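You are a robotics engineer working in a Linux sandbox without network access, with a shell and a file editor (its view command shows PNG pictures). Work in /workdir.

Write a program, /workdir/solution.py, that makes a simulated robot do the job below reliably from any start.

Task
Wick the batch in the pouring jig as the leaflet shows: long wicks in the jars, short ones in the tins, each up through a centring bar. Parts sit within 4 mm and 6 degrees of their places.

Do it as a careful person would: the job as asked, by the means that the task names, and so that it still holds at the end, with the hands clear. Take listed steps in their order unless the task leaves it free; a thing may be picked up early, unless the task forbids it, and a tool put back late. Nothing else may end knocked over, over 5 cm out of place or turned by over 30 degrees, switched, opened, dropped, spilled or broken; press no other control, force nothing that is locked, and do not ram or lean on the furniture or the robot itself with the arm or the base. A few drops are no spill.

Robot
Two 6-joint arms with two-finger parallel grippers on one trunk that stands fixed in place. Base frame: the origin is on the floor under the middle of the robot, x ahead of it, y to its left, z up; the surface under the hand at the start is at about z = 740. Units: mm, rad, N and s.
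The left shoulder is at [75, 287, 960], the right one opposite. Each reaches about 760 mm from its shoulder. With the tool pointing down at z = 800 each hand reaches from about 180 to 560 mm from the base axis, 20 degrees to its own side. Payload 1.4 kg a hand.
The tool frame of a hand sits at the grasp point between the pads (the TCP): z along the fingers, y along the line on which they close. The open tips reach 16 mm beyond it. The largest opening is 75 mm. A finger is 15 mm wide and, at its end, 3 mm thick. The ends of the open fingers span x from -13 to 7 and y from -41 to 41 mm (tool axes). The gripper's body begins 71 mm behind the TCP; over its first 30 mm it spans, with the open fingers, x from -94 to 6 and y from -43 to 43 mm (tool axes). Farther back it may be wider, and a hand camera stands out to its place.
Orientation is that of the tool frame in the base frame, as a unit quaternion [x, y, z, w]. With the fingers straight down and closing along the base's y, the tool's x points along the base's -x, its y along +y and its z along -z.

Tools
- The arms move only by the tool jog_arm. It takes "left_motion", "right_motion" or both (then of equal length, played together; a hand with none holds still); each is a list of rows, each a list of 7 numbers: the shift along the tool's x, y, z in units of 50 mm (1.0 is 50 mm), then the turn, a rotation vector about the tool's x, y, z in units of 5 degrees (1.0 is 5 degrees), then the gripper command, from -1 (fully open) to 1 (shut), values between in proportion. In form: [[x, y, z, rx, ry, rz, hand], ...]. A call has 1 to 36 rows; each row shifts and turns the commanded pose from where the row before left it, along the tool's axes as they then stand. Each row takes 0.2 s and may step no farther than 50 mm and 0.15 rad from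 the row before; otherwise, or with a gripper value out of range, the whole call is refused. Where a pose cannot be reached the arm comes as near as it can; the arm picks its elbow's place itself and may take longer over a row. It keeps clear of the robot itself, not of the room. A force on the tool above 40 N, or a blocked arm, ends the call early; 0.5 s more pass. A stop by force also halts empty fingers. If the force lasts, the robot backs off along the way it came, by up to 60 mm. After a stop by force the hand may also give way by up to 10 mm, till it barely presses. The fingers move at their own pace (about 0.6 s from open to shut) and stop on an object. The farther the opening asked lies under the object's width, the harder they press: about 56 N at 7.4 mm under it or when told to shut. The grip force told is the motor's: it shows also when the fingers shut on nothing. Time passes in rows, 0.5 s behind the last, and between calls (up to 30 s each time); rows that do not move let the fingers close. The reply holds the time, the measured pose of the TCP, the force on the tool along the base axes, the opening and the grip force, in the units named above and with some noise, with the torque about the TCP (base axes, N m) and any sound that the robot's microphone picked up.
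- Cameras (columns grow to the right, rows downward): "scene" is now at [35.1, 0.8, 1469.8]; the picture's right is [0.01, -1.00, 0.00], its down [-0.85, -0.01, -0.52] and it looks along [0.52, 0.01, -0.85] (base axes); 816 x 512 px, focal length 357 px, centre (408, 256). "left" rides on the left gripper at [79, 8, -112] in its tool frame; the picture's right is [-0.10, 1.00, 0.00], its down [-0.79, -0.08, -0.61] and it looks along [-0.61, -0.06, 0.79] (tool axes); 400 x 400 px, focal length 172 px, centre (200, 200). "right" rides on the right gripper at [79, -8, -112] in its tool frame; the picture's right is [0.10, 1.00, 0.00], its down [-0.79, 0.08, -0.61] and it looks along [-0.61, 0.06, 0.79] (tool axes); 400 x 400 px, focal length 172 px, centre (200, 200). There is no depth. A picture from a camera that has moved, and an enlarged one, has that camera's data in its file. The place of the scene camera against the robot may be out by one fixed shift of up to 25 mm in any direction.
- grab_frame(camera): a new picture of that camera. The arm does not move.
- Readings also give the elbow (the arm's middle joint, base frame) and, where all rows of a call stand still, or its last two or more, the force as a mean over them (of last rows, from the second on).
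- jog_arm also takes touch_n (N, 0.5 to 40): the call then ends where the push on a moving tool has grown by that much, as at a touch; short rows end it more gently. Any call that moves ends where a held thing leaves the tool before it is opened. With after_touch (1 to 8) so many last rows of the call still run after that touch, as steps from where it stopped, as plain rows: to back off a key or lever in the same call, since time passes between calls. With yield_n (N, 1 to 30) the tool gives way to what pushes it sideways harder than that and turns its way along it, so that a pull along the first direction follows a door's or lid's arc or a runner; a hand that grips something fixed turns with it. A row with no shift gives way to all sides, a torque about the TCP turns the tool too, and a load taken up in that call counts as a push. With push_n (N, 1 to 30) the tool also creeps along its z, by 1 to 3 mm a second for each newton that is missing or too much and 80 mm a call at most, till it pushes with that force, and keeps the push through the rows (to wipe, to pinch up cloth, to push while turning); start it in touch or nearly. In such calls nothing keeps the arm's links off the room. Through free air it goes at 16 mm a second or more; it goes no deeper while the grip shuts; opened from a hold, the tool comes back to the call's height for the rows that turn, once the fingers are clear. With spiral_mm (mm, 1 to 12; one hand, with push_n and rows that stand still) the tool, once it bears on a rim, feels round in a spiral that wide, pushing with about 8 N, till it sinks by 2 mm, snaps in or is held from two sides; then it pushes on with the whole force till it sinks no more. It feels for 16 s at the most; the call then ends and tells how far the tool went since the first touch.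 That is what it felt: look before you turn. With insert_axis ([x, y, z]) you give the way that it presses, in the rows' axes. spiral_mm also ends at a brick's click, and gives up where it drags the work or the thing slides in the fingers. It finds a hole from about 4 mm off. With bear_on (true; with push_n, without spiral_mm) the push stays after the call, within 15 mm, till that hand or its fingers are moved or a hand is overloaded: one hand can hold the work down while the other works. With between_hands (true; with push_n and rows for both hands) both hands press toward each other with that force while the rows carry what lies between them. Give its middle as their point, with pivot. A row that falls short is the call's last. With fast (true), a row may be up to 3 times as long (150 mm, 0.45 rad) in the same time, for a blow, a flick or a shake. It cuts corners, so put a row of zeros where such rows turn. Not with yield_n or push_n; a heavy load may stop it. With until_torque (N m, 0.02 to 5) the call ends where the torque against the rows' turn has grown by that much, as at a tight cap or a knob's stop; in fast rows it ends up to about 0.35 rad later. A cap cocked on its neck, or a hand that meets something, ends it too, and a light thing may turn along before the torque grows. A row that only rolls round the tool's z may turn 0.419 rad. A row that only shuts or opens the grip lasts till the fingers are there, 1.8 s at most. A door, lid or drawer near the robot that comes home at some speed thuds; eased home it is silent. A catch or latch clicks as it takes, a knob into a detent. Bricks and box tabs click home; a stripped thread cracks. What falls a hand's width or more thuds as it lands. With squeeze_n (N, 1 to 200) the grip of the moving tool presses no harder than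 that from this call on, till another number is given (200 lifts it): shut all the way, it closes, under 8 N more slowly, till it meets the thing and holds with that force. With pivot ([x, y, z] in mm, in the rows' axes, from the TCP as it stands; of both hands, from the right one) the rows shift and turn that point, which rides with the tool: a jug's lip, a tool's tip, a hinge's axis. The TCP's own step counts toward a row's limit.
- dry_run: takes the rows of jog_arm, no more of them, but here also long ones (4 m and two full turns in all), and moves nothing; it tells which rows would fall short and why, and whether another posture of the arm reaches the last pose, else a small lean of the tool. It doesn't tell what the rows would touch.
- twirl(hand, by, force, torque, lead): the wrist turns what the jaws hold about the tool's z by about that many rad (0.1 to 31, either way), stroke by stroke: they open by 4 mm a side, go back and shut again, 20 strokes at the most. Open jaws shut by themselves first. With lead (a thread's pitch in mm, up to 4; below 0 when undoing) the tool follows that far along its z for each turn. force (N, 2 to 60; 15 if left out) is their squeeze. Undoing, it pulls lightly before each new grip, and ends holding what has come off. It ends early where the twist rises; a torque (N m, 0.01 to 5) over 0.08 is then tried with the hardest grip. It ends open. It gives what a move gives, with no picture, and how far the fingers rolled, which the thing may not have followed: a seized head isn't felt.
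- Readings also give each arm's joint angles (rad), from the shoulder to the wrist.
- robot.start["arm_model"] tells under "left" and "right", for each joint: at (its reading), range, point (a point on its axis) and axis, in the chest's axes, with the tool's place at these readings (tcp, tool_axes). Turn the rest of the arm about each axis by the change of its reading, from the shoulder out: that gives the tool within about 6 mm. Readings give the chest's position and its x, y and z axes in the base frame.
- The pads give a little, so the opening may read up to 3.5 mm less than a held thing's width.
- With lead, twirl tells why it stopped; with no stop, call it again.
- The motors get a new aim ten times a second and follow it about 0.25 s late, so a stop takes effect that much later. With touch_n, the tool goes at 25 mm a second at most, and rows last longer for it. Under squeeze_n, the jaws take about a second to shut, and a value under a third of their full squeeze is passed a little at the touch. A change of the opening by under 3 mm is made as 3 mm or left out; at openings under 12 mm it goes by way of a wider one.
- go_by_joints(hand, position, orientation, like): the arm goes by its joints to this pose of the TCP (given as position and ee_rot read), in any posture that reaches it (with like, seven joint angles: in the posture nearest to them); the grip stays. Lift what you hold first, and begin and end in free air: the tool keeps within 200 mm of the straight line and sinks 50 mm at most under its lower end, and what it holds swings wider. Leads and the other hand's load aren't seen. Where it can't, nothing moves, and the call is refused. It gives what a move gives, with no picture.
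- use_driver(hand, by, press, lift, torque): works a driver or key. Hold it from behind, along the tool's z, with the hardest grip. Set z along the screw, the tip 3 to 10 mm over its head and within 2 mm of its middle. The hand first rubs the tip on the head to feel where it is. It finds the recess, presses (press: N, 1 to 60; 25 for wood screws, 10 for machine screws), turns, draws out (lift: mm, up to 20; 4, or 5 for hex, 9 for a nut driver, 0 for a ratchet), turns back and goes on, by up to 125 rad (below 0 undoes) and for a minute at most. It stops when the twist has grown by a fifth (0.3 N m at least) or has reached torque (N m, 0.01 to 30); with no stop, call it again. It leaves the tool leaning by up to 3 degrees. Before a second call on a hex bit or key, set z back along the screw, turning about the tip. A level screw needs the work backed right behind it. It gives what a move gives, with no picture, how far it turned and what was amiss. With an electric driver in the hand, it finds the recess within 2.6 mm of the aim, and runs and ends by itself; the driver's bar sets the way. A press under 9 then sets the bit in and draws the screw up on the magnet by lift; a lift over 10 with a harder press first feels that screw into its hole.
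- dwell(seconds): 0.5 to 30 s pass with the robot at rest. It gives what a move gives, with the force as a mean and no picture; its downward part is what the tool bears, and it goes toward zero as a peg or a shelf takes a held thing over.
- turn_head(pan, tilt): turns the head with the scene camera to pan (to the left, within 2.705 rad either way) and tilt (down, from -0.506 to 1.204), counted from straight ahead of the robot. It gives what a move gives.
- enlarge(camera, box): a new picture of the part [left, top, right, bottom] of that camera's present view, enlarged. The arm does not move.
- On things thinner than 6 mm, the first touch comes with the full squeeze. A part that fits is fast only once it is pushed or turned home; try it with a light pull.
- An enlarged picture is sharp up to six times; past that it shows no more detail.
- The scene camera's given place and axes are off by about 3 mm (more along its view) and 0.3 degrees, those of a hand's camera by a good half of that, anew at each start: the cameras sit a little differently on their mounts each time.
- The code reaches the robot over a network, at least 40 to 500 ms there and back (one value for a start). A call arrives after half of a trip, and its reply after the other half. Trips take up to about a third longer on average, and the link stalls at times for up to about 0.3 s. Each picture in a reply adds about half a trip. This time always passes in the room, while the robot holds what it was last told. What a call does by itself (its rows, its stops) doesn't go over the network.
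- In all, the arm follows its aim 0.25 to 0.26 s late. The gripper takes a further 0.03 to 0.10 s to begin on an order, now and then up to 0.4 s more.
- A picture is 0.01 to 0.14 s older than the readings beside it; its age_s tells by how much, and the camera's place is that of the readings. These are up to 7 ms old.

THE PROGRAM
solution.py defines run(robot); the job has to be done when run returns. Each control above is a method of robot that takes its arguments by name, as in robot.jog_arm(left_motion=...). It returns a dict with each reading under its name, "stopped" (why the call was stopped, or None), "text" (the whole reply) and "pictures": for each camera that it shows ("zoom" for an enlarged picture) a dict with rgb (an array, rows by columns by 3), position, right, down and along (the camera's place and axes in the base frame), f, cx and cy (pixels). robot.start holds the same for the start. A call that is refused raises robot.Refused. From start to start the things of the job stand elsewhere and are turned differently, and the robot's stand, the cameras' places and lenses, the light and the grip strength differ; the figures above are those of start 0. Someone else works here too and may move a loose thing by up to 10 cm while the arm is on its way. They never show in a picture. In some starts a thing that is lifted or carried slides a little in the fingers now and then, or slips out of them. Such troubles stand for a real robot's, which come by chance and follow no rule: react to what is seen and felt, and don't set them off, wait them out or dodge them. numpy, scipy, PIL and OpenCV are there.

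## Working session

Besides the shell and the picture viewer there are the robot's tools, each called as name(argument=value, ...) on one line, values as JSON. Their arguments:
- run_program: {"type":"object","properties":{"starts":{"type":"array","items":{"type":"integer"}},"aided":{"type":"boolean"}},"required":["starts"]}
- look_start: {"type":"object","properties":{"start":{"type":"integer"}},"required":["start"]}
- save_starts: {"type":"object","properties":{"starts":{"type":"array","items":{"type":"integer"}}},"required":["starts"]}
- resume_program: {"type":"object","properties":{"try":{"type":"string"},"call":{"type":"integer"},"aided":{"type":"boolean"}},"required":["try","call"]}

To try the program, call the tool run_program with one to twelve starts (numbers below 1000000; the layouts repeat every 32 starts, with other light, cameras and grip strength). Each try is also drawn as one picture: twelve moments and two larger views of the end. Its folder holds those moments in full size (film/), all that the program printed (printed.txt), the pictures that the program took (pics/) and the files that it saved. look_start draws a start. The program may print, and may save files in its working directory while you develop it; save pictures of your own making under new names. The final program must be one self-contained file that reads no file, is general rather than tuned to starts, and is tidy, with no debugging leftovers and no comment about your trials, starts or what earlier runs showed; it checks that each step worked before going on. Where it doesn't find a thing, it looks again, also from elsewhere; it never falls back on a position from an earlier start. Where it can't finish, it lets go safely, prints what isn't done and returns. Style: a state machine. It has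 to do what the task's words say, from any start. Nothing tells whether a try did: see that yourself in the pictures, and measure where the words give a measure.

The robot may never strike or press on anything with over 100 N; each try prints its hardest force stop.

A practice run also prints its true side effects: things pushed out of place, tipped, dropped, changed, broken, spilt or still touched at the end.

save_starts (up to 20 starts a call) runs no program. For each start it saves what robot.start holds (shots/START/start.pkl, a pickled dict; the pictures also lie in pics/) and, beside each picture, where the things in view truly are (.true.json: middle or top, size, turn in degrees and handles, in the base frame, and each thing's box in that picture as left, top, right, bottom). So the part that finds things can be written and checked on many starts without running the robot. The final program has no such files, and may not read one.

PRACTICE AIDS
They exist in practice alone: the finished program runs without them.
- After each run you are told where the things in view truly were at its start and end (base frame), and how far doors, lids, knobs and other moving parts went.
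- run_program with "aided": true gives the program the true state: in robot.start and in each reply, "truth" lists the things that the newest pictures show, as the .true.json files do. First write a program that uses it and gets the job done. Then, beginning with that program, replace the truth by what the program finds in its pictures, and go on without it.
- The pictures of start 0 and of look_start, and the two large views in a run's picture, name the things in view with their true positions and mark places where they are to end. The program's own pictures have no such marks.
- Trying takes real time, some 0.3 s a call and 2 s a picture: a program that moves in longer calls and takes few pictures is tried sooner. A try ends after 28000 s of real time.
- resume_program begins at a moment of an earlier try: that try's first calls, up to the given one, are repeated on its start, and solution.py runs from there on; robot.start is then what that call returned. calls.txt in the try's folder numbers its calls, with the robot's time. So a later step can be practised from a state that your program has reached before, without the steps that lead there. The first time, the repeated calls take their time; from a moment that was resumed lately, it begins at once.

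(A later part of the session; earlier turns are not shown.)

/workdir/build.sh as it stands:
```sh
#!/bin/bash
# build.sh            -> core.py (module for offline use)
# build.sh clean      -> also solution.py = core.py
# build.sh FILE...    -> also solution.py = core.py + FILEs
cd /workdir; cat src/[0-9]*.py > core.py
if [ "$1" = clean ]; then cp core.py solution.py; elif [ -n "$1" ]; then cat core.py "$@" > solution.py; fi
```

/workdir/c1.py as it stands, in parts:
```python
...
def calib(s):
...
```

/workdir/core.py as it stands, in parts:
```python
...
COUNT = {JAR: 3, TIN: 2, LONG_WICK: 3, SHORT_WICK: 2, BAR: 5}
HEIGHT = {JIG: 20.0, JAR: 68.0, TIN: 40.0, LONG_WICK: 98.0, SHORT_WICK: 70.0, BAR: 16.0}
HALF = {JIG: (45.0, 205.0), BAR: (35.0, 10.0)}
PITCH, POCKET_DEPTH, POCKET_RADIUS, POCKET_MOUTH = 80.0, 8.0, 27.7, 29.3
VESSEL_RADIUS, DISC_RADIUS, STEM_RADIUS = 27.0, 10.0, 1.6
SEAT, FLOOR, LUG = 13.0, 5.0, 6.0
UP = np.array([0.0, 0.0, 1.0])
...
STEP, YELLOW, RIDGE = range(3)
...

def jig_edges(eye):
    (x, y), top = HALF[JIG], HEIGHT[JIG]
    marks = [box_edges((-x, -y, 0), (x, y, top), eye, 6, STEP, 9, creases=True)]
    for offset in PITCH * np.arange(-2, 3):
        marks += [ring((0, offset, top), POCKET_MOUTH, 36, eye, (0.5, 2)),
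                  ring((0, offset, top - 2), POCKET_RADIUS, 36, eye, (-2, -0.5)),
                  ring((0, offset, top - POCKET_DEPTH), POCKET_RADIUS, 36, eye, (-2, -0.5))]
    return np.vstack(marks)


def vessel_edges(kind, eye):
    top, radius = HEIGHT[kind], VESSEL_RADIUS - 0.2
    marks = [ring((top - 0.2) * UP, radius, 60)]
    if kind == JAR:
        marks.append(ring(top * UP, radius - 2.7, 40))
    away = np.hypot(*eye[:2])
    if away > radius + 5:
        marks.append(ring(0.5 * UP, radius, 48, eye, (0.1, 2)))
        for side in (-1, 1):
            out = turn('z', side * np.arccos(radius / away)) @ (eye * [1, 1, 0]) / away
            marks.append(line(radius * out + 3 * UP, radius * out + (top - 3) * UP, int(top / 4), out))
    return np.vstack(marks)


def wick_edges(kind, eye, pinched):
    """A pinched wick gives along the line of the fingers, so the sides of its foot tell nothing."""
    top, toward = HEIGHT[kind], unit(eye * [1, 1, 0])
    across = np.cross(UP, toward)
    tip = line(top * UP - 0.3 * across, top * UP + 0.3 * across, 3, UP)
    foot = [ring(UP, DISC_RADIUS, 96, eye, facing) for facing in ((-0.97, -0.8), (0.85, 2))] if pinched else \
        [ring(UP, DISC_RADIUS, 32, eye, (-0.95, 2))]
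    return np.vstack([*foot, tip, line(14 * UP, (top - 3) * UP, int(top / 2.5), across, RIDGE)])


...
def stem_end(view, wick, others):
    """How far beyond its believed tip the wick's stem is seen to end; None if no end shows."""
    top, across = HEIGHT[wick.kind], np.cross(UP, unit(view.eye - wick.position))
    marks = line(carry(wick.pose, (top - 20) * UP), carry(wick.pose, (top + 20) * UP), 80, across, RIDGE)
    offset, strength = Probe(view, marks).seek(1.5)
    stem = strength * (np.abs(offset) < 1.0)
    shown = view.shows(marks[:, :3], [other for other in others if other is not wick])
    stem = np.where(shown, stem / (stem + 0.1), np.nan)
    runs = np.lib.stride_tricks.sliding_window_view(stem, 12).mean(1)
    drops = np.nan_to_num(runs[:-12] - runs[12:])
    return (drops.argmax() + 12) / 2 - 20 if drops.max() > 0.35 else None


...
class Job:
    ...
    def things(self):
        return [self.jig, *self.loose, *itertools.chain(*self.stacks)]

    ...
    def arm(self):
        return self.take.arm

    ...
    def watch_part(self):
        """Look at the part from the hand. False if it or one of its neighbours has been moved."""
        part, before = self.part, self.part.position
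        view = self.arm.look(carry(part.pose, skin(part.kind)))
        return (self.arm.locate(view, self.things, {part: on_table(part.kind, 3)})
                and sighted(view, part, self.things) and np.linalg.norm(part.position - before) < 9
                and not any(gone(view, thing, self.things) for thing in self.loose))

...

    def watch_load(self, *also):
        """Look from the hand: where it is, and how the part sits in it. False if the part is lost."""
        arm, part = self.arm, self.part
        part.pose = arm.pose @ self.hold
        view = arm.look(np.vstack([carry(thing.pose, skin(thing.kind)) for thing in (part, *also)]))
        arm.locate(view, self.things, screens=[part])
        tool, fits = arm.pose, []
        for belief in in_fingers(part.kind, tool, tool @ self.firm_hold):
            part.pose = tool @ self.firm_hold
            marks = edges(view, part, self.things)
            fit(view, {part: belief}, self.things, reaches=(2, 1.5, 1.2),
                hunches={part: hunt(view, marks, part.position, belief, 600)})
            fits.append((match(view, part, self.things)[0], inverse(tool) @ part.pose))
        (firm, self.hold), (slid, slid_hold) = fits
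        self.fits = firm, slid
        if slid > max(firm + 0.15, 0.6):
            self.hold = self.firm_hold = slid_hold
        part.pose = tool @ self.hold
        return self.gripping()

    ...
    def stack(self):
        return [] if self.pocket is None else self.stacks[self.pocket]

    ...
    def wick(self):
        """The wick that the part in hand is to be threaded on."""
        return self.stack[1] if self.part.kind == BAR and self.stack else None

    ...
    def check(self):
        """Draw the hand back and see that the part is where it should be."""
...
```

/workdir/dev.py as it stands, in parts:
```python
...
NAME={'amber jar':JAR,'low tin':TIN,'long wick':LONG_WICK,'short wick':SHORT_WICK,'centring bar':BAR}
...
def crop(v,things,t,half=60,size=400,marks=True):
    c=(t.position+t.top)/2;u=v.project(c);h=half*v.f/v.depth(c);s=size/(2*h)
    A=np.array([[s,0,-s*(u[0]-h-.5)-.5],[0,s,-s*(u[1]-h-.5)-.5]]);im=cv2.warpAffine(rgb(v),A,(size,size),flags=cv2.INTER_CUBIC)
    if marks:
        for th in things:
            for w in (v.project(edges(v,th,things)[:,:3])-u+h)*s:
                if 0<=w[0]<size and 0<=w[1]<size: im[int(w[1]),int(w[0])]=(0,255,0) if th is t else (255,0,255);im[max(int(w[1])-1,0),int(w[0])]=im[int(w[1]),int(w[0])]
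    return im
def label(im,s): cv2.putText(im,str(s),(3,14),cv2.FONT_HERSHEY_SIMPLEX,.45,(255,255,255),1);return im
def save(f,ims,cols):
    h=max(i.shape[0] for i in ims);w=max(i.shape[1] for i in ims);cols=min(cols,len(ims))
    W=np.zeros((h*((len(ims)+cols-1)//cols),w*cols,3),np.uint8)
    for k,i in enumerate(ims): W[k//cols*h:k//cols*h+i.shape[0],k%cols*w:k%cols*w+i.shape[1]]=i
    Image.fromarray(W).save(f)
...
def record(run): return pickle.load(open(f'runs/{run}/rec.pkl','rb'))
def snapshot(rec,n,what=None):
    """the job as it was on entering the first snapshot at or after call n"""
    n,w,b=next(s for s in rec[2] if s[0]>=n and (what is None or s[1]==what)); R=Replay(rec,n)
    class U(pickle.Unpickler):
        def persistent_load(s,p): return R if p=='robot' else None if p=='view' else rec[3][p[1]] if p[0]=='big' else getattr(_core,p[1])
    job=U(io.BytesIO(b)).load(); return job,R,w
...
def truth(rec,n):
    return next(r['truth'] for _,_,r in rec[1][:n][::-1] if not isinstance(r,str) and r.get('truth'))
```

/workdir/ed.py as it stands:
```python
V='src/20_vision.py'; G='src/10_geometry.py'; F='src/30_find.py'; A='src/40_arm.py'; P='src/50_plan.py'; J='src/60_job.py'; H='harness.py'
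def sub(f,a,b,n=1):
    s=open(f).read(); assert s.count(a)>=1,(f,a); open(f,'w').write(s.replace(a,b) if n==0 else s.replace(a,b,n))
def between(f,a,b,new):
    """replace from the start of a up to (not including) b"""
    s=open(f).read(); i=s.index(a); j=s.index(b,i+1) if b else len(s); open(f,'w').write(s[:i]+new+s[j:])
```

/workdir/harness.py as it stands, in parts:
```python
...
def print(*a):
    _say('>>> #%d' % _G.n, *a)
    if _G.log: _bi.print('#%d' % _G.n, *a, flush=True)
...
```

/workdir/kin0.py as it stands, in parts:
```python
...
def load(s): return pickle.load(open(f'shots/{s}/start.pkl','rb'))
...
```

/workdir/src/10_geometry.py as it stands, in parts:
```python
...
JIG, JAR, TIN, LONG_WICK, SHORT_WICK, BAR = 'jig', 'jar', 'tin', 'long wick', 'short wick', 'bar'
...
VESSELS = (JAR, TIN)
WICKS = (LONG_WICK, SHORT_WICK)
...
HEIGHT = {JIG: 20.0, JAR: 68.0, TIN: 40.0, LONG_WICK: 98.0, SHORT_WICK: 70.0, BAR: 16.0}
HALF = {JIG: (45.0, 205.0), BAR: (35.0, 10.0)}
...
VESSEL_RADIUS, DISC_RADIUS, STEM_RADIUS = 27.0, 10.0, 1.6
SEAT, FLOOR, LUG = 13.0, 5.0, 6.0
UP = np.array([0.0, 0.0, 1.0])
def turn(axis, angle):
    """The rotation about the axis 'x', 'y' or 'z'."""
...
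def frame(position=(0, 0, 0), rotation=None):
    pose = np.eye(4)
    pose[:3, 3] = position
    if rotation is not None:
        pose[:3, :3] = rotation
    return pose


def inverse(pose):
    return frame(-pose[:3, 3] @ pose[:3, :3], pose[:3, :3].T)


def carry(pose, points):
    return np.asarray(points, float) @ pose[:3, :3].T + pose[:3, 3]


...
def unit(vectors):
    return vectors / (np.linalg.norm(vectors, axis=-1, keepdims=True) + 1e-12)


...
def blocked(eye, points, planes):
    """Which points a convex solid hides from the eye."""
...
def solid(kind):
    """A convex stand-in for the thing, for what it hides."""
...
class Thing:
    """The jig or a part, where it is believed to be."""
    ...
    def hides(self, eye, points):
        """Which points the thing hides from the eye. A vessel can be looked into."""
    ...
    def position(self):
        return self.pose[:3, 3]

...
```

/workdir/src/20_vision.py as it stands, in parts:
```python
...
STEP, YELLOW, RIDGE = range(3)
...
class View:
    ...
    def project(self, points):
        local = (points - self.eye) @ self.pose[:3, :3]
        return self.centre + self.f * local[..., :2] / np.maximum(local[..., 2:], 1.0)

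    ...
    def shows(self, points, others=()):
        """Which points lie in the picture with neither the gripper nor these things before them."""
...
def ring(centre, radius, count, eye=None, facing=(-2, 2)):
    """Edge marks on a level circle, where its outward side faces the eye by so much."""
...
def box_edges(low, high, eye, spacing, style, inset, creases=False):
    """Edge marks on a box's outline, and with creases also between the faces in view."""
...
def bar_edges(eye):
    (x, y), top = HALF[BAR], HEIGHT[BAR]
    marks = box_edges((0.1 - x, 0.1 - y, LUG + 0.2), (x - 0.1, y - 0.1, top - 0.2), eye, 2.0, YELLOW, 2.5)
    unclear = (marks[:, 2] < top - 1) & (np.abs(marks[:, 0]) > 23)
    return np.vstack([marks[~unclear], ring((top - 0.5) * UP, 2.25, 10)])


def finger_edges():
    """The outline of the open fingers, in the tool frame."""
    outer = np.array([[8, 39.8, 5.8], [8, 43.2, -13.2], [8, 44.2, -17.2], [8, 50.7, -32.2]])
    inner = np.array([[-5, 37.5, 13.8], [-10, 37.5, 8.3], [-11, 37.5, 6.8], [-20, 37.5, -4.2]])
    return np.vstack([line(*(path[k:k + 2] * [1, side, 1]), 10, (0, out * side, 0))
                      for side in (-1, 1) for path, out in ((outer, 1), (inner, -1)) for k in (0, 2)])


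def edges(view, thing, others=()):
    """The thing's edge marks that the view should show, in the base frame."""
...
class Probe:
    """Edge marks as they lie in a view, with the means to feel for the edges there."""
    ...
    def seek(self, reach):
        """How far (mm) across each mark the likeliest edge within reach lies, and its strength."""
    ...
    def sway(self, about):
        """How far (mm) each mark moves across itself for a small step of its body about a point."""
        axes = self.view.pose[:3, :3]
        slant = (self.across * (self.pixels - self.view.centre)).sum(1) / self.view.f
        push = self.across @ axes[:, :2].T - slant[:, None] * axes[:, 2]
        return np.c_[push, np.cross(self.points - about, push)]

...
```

View /workdir/v/m.png

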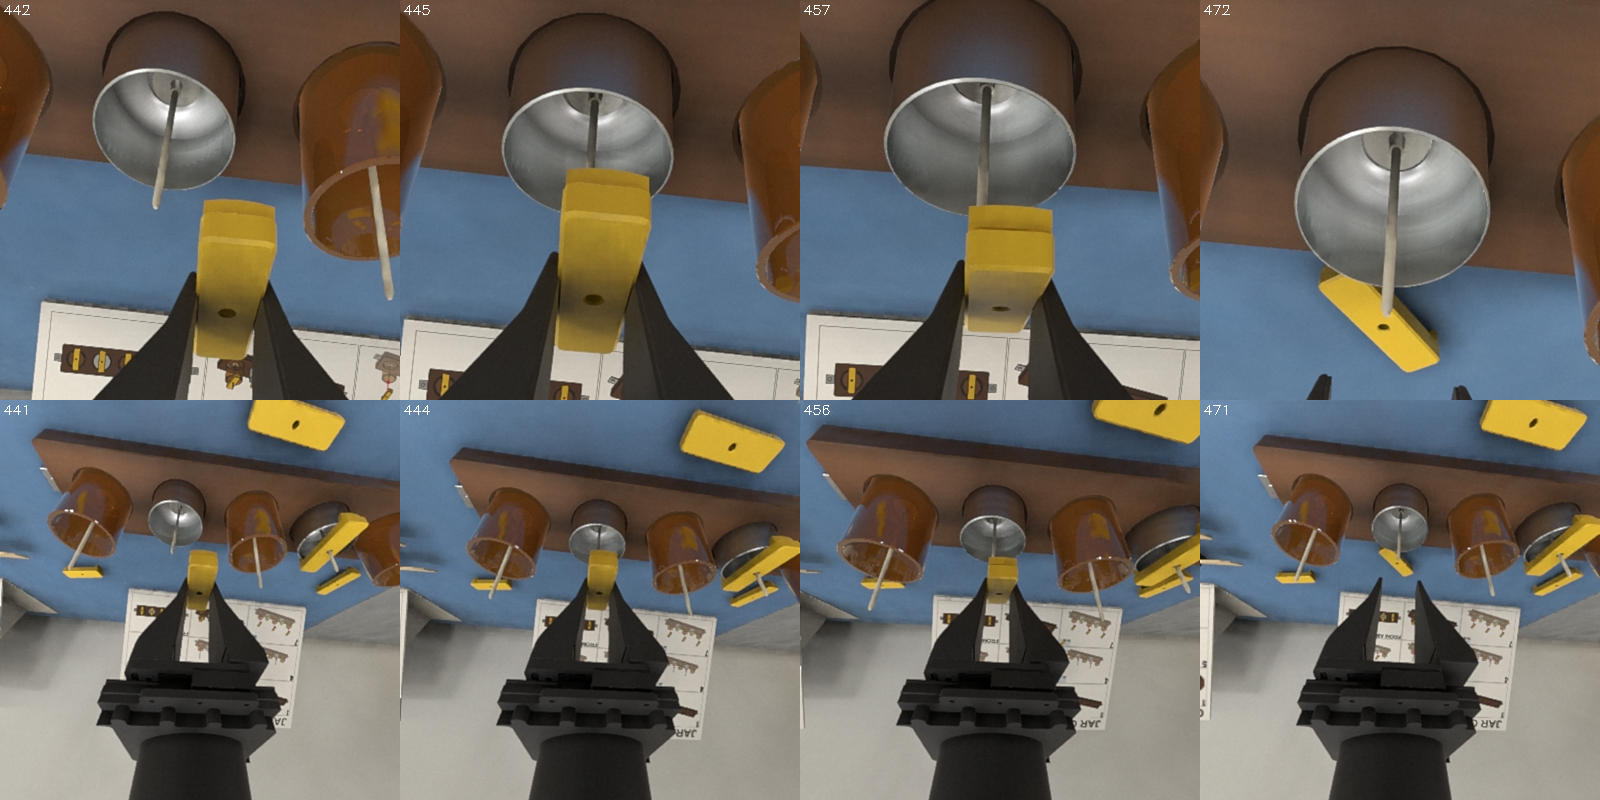

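```bash
cd /workdir; cat > t12.py <<'E'
from dev import *
ims=[];D=[]
for run in ('014_start0','014_start5'):
    rec=record(run)
    for n,w,b in rec[2]:
        if w!='watch_part': continue
        job,R,_=snapshot(rec,n,'watch_part')
        if job.part.kind!=BAR: continue
        ok=job.watch_part(); v=job.arm.view; p=job.part
        if not ok: continue
        d=np.linalg.norm(v.eye-p.position)
        if d<175:
            D.append((v,p.pose,[(t.kind,t.pose) for t in job.things if t is not p]))
            e=carry(inverse(p.pose),v.eye)
            ims.append(label(crop(v,job.things,p,42,520),'%s %d th %.0f'%(run,n,np.degrees(np.arctan2(np.hypot(*e[:2]),e[2])))))
pickle.dump(D,open('v/bars.pkl','wb'))
print(len(ims)); save('v/m.png',ims[:6],3)
E
python t12.py
```

```text
15
```

View /workdir/v/m.png

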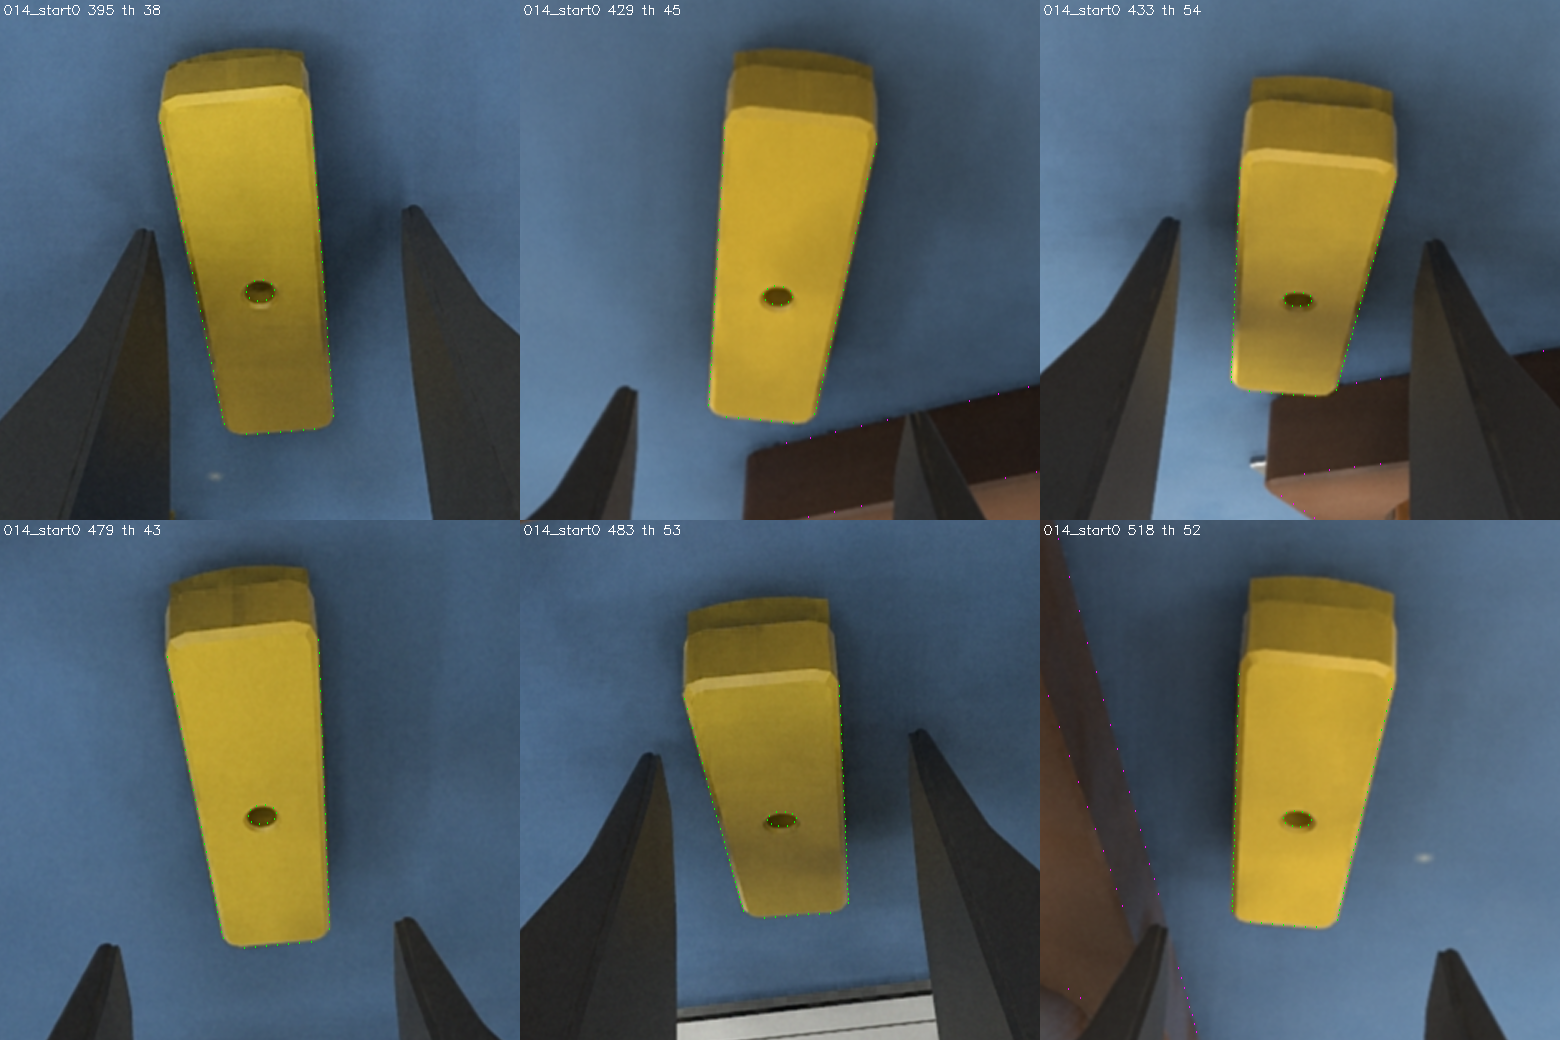

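```bash
cd /workdir; cat > t13.py <<'E'
from dev import *
from scipy.optimize import least_squares
D=pickle.load(open('v/bars.pkl','rb'))
def model(q,eye):
    inset,side,hz,hr,lr,lz=q
    marks=box_edges((inset-35,side-10,LUG+.2),(35-inset,10-side,16-inset),eye,2.0,YELLOW,2.5)
    unclear=(marks[:,2]<14.5)&(np.abs(marks[:,0])>23); marks=marks[~unclear]
    lug=ring(lz*UP,lr,120); lug[:,9]=YELLOW; lug=lug[(np.abs(lug[:,1])<8)&(lug[:,0]*eye[0]>0)]
    return [marks,ring(hz*UP,hr,12),lug]
q0=np.array([.4,.3,15.3,2.3,33.5,.2])
obs=[]
for v,pose,oth in D:
    eye=carry(inverse(pose),v.eye); M=model(q0,eye); cls=np.concatenate([[k]*len(m) for k,m in enumerate(M)]); m=np.vstack(M)
    w=m.copy(); w[:,:9]=(m[:,:9].reshape(-1,3)@pose[:3,:3].T).reshape(-1,9); w[:,:3]+=pose[:3,3]
    ok=v.shows(w[:,:3]); P=Probe(v,w); off,st=P.seek(2.0); ok&=st>.08
    obs.append((v,pose,eye,P.pixels+(off*P.scale)[:,None]*P.across,P.across,P.scale,ok,cls))
def res(x):
    out=[]
    for k,(v,pose,eye,px,ac,sc,ok,cls) in enumerate(obs):
        m=np.vstack(model(x[:6],eye))
        if len(m)!=len(px): m=np.resize(m,(len(px),10))
        p=pose@frame([x[6+3*k],x[7+3*k],0],turn('z',x[8+3*k]/50))
        out.append((((v.project(carry(p,m[:,:3]))-px)*ac).sum(1)/sc)*ok)
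    return np.concatenate(out+[(x[:6]-q0)*.3])
s=least_squares(res,np.r_[q0,np.zeros(3*len(obs))],loss='soft_l1',f_scale=.15,diff_step=None)
print(s.x[:6],np.std(s.fun)); 
print([(round(np.degrees(np.arctan2(np.hypot(*o[2][:2]),o[2][2]))),round(-s.x[6+3*k]*np.sign(o[2][0]),2)) for k,o in enumerate(obs)])
E
python t13.py
```

```text
[ 0.31  0.03 15.46  2.18 32.98  0.36] 0.17099753869182954
[(38, np.float64(0.31)), (45, np.float64(0.41)), (54, np.float64(0.26)), (43, np.float64(0.58)), (53, np.float64(0.6)), (52, np.float64(-0.23)), (62, np.float64(-0.57)), (53, np.float64(0.1)), (62, np.float64(-0.17)), (32, np.float64(0.31)), (39, np.float64(0.14)), (47, np.float64(0.0)), (33, np.float64(-0.07)), (44, np.float64(0.26)), (54, np.float64(-0.61))]
```

```bash
cd /workdir; python - <<'E'
from ed import *
between(V,'def bar_edges(','def finger_edges(','''def bar_edges(eye):
    (x, y), top = HALF[BAR], HEIGHT[BAR]
    body = box_edges((0.3 - x, -y, LUG + 0.2), (x - 0.3, y, top - 0.3), eye, 2.0, YELLOW, 2.5)
    unclear = (body[:, 2] < top - 1) & (np.abs(body[:, 0]) > 23)
    lugs = ring(0.3 * UP, 33.0, 100, eye, (0.5, 2))
    lugs[:, 9] = YELLOW
    return np.vstack([body[~unclear], lugs[np.abs(lugs[:, 1]) < 8], ring((top - 0.5) * UP, 2.2, 10)])


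''')
E
./build.sh; cat > t14.py <<'E'
from dev import *
rows=[]
def classes(t,m):
    l=carry(inverse(t.pose),m[:,:3]); z=l[:,2]; r=np.hypot(l[:,0],l[:,1]); vert=np.abs(m[:,5])>.9
    if t.kind==JIG:
        edge=(np.abs(l[:,0])>44)|(np.abs(l[:,1])>204)
        return np.where(edge,np.where(z>19,'jig top',np.where(z<1,'jig foot','jig vert')),np.where(z>19,'mouth',np.where(z>17,'wall','floor')))
    if t.kind in VESSELS:
        k=t.kind+(' in ' if t.position[2]>745 else ' ')
        return np.where(vert,t.kind+' side',np.where(z<2,k+'foot',np.where(r<25.5,k+'inner',k+'rim')))
    if t.kind in WICKS: return np.where(vert,'stem',np.where(z<3,'disc','tip'))
    return np.array(['bar']*len(m))
V=[]
for run in sys.argv[1:]:
    rec=record(run)
    for n,w,b in rec[2]:
        if w not in('watch_part','watch_load'): continue
        job,R,_=snapshot(rec,n,w); getattr(job,w)(); v=job.arm.view
        j=job.jig.position; M=frame([385+50*round((j[0]-385)/50),20+50*round((j[1]-20)/50),740])@inverse(job.jig.pose)
        v.pose=M@v.pose; T=[Thing(JIG,M@job.jig.pose)]; ids=[None]; tr=truth(rec,n+2)+truth(rec,n+1)
        scr=[Thing(t.kind,M@t.pose) for t in [job.part] if w=='watch_load']
        for t in job.things[1:]:
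            c=carry(M,(t.position+t.top)/2); L=[q for q in tr if NAME.get(q['name'])==t.kind and np.linalg.norm(c-q['centre'])<5 and q['tilt']==0]
            p=M@t.pose
            if not L: scr.append(Thing(t.kind,p)); continue
            q=L[0]; T.append(Thing(t.kind,frame(np.array(q['centre'])-HEIGHT[t.kind]/2*UP,turn('z',np.radians(q['yaw']))))); ids.append((run,t.kind,tuple(q['centre'])))
        O=[]
        for t,i in zip(T,ids):
            if np.linalg.norm(t.position-v.eye)>400 and t.kind!=JIG: continue
            m=edges(v,t,T+scr)
            if len(m)<8: continue
            P=Probe(v,m); off,st=P.seek(2.0); ok=(st>.08)
            sw=P.sway(v.eye); out=m[:,6:9]*[1,1,0]; out=unit(out)
            O.append((i,classes(t,m)[ok],off[ok],sw[ok],(sw[:,:3]*out).sum(1)[ok],(0.25+0.3*P.grain/P.scale)[ok],(((P.pixels-v.centre)*P.across).sum(1)/P.scale)[ok]))
        V.append((run,job.arm.name,O))
pickle.dump(V,open('v/calib.pkl','wb'))
E
cat > t15.py <<'E'
from dev import *
import scipy.sparse as sp, scipy.sparse.linalg as sl
V=pickle.load(open('v/calib.pkl','rb')); col={}; 
def c(k): return col.setdefault(k,len(col))
I=[];Jc=[];X=[];Y=[];N=[];C=[];r=0
for k,(run,hand,O) in enumerate(V):
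    for i,cl,off,sw,out,noise,rad in O:
        for a in range(len(off)):
            e=[(c(('cam',k,d)),-sw[a,d]) for d in range(6)]+[(c((cl[a],'out')),out[a]),(c((cl[a],'z')),sw[a,2]),(c(('f',run,hand)),rad[a]/100)]
            if i: e+=[(c(('th',i,d)),sw[a,d]) for d in range(2)]
            for j,x in e: I.append(r);Jc.append(j);X.append(x)
            Y.append(off[a]);N.append(noise[a]);C.append(cl[a]);r+=1
A=sp.csr_matrix((X,(I,Jc)));Y=np.array(Y);N=np.array(N);C=np.array(C)
pr=np.array([1e-3 if k[0]=='cam' else 1/.3**2 if k[0]=='th' else 1 if k[0]=='f' else 1/.5**2 for k in col])
for k in col:
    if k[1]=='z' and k[0] in('disc','bar','jar rim','tin rim'): pr[col[k]]=1/.1**2
x=np.zeros(len(col))
for it in range(8):
    w=.15/N**2/(1+((Y-A@x)/np.maximum(N,1.5/(it+1)))**2); x=sl.spsolve((A.T@sp.diags(w)@A+sp.diags(pr)).tocsc(),A.T@(w*Y))
res=Y-A@x
for k in sorted(set(C)): print('%-14s n %6d out %5.2f z %5.2f  mad %.2f  in %.2f'%(k,(C==k).sum(),x[col[k,'out']],x[col[k,'z']],np.median(np.abs(res[C==k])),np.mean(np.abs(res[C==k])<.5)))
print({k[1:]:round(x[j],2) for k,j in col.items() if k[0]=='f'})
cam=np.array([[x[col['cam',k,d]] for d in range(6)] for k in range(len(V)) if ('cam',k,0) in col]); print(cam.mean(0),cam.std(0))
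E
time python t14.py 014_start0 014_start5 && python t15.py
```

```text
bar            n  19852 out -0.02 z -0.12  mad 0.27  in 0.71
disc           n   3338 out  0.05 z  0.33  mad 0.17  in 0.81
floor          n    770 out -0.16 z  0.96  mad 0.21  in 0.85
jar foot       n    859 out  0.26 z  1.11  mad 0.33  in 0.63
jar in inner   n   5819 out -0.13 z -0.32  mad 0.34  in 0.63
jar in rim     n   8596 out -0.11 z -0.90  mad 0.35  in 0.63
jar inner      n   1889 out  0.15 z -0.18  mad 0.42  in 0.55
jar rim        n   2817 out -0.25 z -0.34  mad 0.31  in 0.66
jar side       n   7200 out  0.01 z -0.00  mad 0.53  in 0.48
jig foot       n   4964 out -0.17 z  0.80  mad 0.18  in 0.84
jig top        n   9829 out -0.08 z  0.46  mad 0.21  in 0.76
mouth          n   3831 out  0.16 z  1.87  mad 0.19  in 0.85
stem           n   6885 out -0.04 z -0.00  mad 0.11  in 0.91
tin foot       n    366 out  0.06 z  0.44  mad 0.24  in 0.77
tin in rim     n   6918 out  0.31 z -0.85  mad 0.38  in 0.57
tin rim        n   1167 out -0.18 z -0.06  mad 0.39  in 0.61
tin side       n   2484 out  0.18 z -0.00  mad 0.30  in 0.65
tip            n    613 out  0.00 z  0.17  mad 0.24  in 0.69
wall           n    749 out -0.07 z  1.04  mad 0.19  in 0.89
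{('014_start0', 'right'): np.float64(-0.21), ('014_start0', 'left'): np.float64(-0.12), ('014_start5', 'right'): np.float64(-0.5), ('014_start5', 'left'): np.float64(-0.17)}
[ 0.1   0.4  -0.65 -0.   -0.   -0.  ] [1.21 1.03 1.16 0.01 0.01 0.  ]
real	0m56.160s
user	1m31.678s
sys	0m0.902s
```

```bash
cd /workdir; python - <<'E'
from ed import *
between(V,'def jig_edges(','def vessel_edges(','''def jig_edges(eye):
    (x, y), top = HALF[JIG], HEIGHT[JIG]
    marks = [box_edges((0.1 - x, 0.1 - y, 0.8), (x - 0.1, y - 0.1, top), eye, 6, STEP, 9, creases=True)]
    for offset in PITCH * np.arange(-2, 3):
        marks += [ring((0, offset, top + 1.5), POCKET_MOUTH, 36, eye, (0.5, 2)),
                  ring((0, offset, top - 1.5), POCKET_RADIUS, 36, eye, (-2, -0.5)),
                  ring((0, offset, SEAT + 0.5), POCKET_RADIUS, 36, eye, (-2, -0.5))]
    return np.vstack(marks)


''')
sub(G,'HEIGHT = {JIG: 20.0,','HEIGHT = {JIG: 20.5,')
sub(G,'PITCH, POCKET_DEPTH, POCKET_RADIUS, POCKET_MOUTH = 80.0, 8.0, 27.7, 29.3','PITCH, POCKET_RADIUS, POCKET_MOUTH = 80.0, 27.6, 29.5')
sub(G,'SEAT, FLOOR, LUG = 13.0, 5.0, 6.0','SEAT, FLOOR, LUG = 12.5, 5.2, 6.0')
sub(V,'marks = [ring((top - 0.2) * UP, radius, 60)]','marks = [ring((top - 0.5) * UP, radius, 60)]')
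sub(V,'marks.append(ring(0.5 * UP, radius, 48, eye, (0.1, 2)))','marks.append(ring(1.2 * UP, radius + 0.2, 48, eye, (0.1, 2)))')
sub(V,'ring(UP, DISC_RADIUS','ring(1.3 * UP, DISC_RADIUS',0)
sub(F,'''    return (drops.argmax() + 12) / 2 - 20 if drops.max() > 0.35 else None''','''    rounding = STEM_RADIUS * (1 / np.linalg.norm(np.cross(unit(wick.top - view.eye), wick.pose[:3, 2])) - 1)
    return (drops.argmax() + 12) / 2 - 20 - rounding if drops.max() > 0.35 else None''')
E
sed -i "s/np.where(z>19,'jig top',np.where(z<1,/np.where(z>19.5,'jig top',np.where(z<1,/; s/np.where(z>19,'mouth'/np.where(z>20,'mouth'/" t14.py
./build.sh; grep -n POCKET_DEPTH core.py; python t14.py 014_start0 014_start5 && python t15.py
cat > t16.py <<'E'
# tip measurements against truth
from dev import *
ims=[]
for run in sys.argv[1:]:
    rec=record(run)
    for n,w,b in rec[2]:
        if w!='check': continue
        job,R,_=snapshot(rec,n,w)
        if job.part.kind in VESSELS: continue
        try: job.check()
        except AssertionError as e: print(n,e); continue
        p=job.stack[1]; v=job.arm.view
        j=job.jig.position; M=frame([385+50*round((j[0]-385)/50),20+50*round((j[1]-20)/50),740])@inverse(job.jig.pose)
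        c=carry(M,(p.position+p.top)/2); L=[q for q in truth(rec,R.n)+truth(rec,R.n-1) if NAME.get(q['name'])==p.kind and np.linalg.norm(c-q['centre'])<25]
        f=unit((p.top-v.eye)*[1,1,0]); d=L[0]['centre']-c if L else c*np.nan
        print(run,n,job.part.kind,'note',job.tip_note,'th %.0f'%np.degrees(np.arccos(-unit(p.top-v.eye)[2])),'true-est along %.1f across %.1f'%(d@f,d@np.cross(UP,f)),'tilt',L and L[0]['tilt'])
        ims.append(label(crop(v,job.things,p,55,320),'%s %d'%(run,n)))
save('v/m.png',ims,5)
E
python t16.py 014_start0 014_start5
```

```text
bar            n  19850 out -0.01 z -0.01  mad 0.26  in 0.72
disc           n   3344 out  0.06 z  0.27  mad 0.16  in 0.81
floor          n    765 out -0.16 z  0.33  mad 0.19  in 0.89
jar foot       n    878 out  0.16 z  0.66  mad 0.29  in 0.66
jar in inner   n   5819 out -0.13 z -0.23  mad 0.34  in 0.63
jar in rim     n   8764 out -0.09 z -0.60  mad 0.34  in 0.64
jar inner      n   1892 out  0.17 z -0.17  mad 0.43  in 0.55
jar rim        n   2868 out -0.18 z -0.25  mad 0.28  in 0.71
jar side       n   7256 out  0.03 z  0.00  mad 0.53  in 0.48
jig foot       n   4925 out -0.07 z  0.26  mad 0.19  in 0.84
jig top        n   9720 out -0.00 z  0.17  mad 0.20  in 0.76
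mouth          n   3899 out  0.02 z  0.14  mad 0.19  in 0.85
stem           n   6899 out -0.04 z -0.00  mad 0.11  in 0.91
tin foot       n    375 out -0.02 z  0.02  mad 0.17  in 0.79
tin in rim     n   6941 out  0.30 z -0.62  mad 0.33  in 0.62
tin rim        n   1170 out -0.01 z -0.05  mad 0.33  in 0.66
tin side       n   2487 out  0.18 z -0.00  mad 0.29  in 0.66
tip            n    615 out  0.00 z  0.29  mad 0.22  in 0.70
wall           n    747 out -0.10 z  0.47  mad 0.17  in 0.89
{('014_start0', 'right'): np.float64(-0.2), ('014_start0', 'left'): np.float64(-0.14), ('014_start5', 'right'): np.float64(-0.52), ('014_start5', 'left'): np.float64(-0.19)}
[-0.07  0.39 -0.52 -0.   -0.   -0.  ] [1.18 1.05 1.03 0.   0.01 0.  ]
014_start0 226 short wick note True th 26 true-est along 1.8 across -0.5 tilt 0
014_start0 264 short wick note True th 65 true-est along -1.0 across 0.5 tilt 0
014_start0 304 long wick note True th 29 true-est along 0.4 across -0.4 tilt 0
014_start0 342 long wick note True th 47 true-est along 1.1 across -0.4 tilt 1
014_start0 381 long wick note True th 48 true-est along -0.5 across 0.3 tilt 0
014_start0 421 bar note 2.2747149475795516 th 34 true-est along 1.6 across 0.6 tilt 0
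014_start0 469 bar note None th 50 true-est along -3.1 across 8.2 tilt 0
014_start0 510 bar note 1.966494736128083 th 49 true-est along 1.9 across -1.0 tilt 0
014_start0 553 bar note 0.719740906972967 th 58 true-est along 0.5 across -0.6 tilt 0
014_start0 595 bar note -0.8123518942231904 th 57 true-est along 1.9 across 0.1 tilt 2
014_start5 254 short wick note True th 26 true-est along 0.5 across -0.0 tilt 0
014_start5 296 short wick note True th 48 true-est along -2.3 across -0.5 tilt 4
014_start5 330 long wick note True th 27 true-est along -0.3 across -0.3 tilt 0
014_start5 369 long wick note True th 28 true-est along -0.2 across 0.2 tilt 0
014_start5 410 long wick note True th 51 true-est along -1.8 across -0.1 tilt 0
014_start5 452 bar note 2.887396686751167 th 30 true-est along 1.1 across -0.5 tilt 2
014_start5 497 bar note 2.416198476719523 th 37 true-est along 1.0 across -1.1 tilt 2
014_start5 537 bar note 1.7532660017899047 th 43 true-est along 0.5 across -0.6 tilt 0
014_start5 574 bar note -0.9290089591479991 th 32 true-est along 0.5 across 0.9 tilt 0
014_start5 615 bar note -0.5652382852183451 th 48 true-est along 1.5 across 1.6 tilt 0
```

View /workdir/v/m.png

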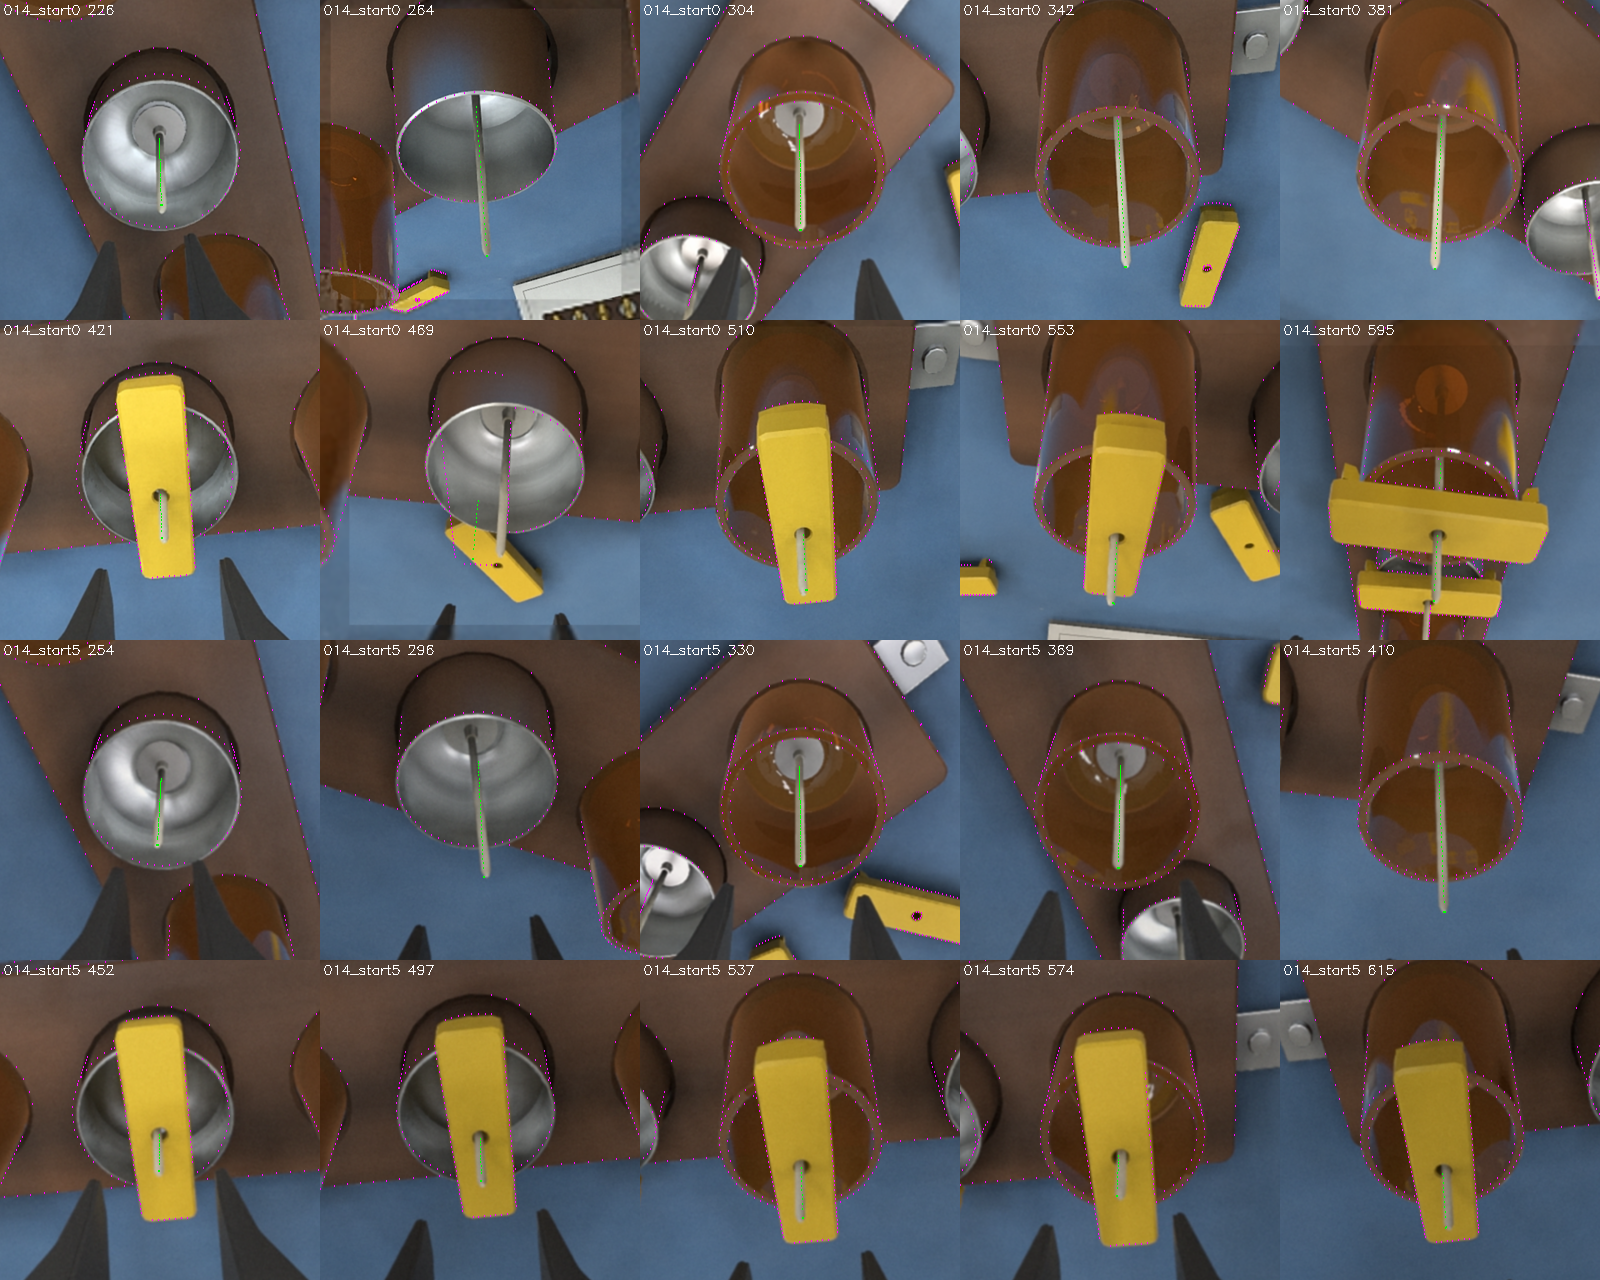

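```bash
cd /workdir; python - <<'E'
from ed import *
between(G,'    def hides(','    @property\n    def position','''    def hides(self, eye, points):
        """Which points the thing hides from the eye. Vessels and pockets can be looked into."""
        back, top = inverse(self.pose), HEIGHT[self.kind]
        eye, points = carry(back, eye), carry(back, points)
        hidden = blocked(eye, points, solid(self.kind))
        if self.kind in (JIG, *VESSELS) and eye[2] > top:
            mouth = eye + (points - eye) * (eye[2] - top) / np.maximum(eye[2] - points[:, 2:], 1)
            middle = np.round(points / PITCH) * [0, PITCH * (self.kind == JIG), 0]
            hidden &= np.max([np.hypot(*(at - middle)[:, :2].T) for at in (mouth, points)], 0) > VESSEL_RADIUS - 4
        return hidden

''')
E
./build.sh; cat > t17.py <<'E'
# tip measurements with the bar in hand
from dev import *
ims=[]
for run in sys.argv[1:]:
    rec=record(run)
    for n,w,b in rec[2]:
        if w!='carry': continue
        job,R,_=snapshot(rec,n,w)
        if not job.wick: continue
        try: job.carry()
        except AssertionError as e: print(n,e); continue
        p=job.wick; v=job.arm.view
        j=job.jig.position; M=frame([385+50*round((j[0]-385)/50),20+50*round((j[1]-20)/50),740])@inverse(job.jig.pose)
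        c=carry(M,(p.position+p.top)/2); L=[q for q in truth(rec,R.n)+truth(rec,R.n-1) if NAME.get(q['name'])==p.kind and np.linalg.norm(c-q['centre'])<25]
        f=unit((p.top-v.eye)*[1,1,0]); d=L[0]['centre']-c if L else c*np.nan
        print(run,n,'note',job.tip_note,'th %.0f'%np.degrees(np.arccos(-unit(p.top-v.eye)[2])),'true-est along %.1f across %.1f'%(d@f,d@np.cross(UP,f)),'tilt',L and L[0]['tilt'])
        ims.append(label(crop(v,job.things,p,45,400),'%s %d'%(run,n)))
save('v/m.png',ims,5)
E
python t17.py 014_start0 014_start5
```

```text
014_start0 401 note (True, array([0.52, 0.99, 0.  ])) th 37 true-est along 0.1 across -0.4 tilt 0
014_start0 436 note (True, array([-0.32,  0.17, -0.  ])) th 48 true-est along -0.4 across 0.6 tilt 0
014_start0 488 note (True, array([ 0.11, -0.4 , -0.  ])) th 46 true-est along -0.7 across 0.1 tilt 0
014_start0 527 note (True, array([ 0.78, -0.64,  0.  ])) th 55 true-est along -0.4 across 0.5 tilt 0
014_start0 575 note (True, array([-1.23,  0.99,  0.  ])) th 52 true-est along -1.3 across -0.2 tilt 0
014_start5 425 note (True, array([-0.43, -0.94,  0.  ])) th 25 true-est along 0.4 across 0.5 tilt 0
014_start5 479 note (True, array([-11.54,  -3.32,   0.  ])) th 31 true-est along 9.9 across -0.0 tilt 4
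014_start5 516 note (True, array([-0.04, -0.83,  0.  ])) th 43 true-est along -0.5 across -0.1 tilt 0
014_start5 553 note (True, array([-2.06, -0.32,  0.  ])) th 29 true-est along -0.2 across -0.1 tilt 0
014_start5 588 note (True, array([ 0.31, -0.71,  0.  ])) th 48 true-est along 0.7 across 0.4 tilt 0
```

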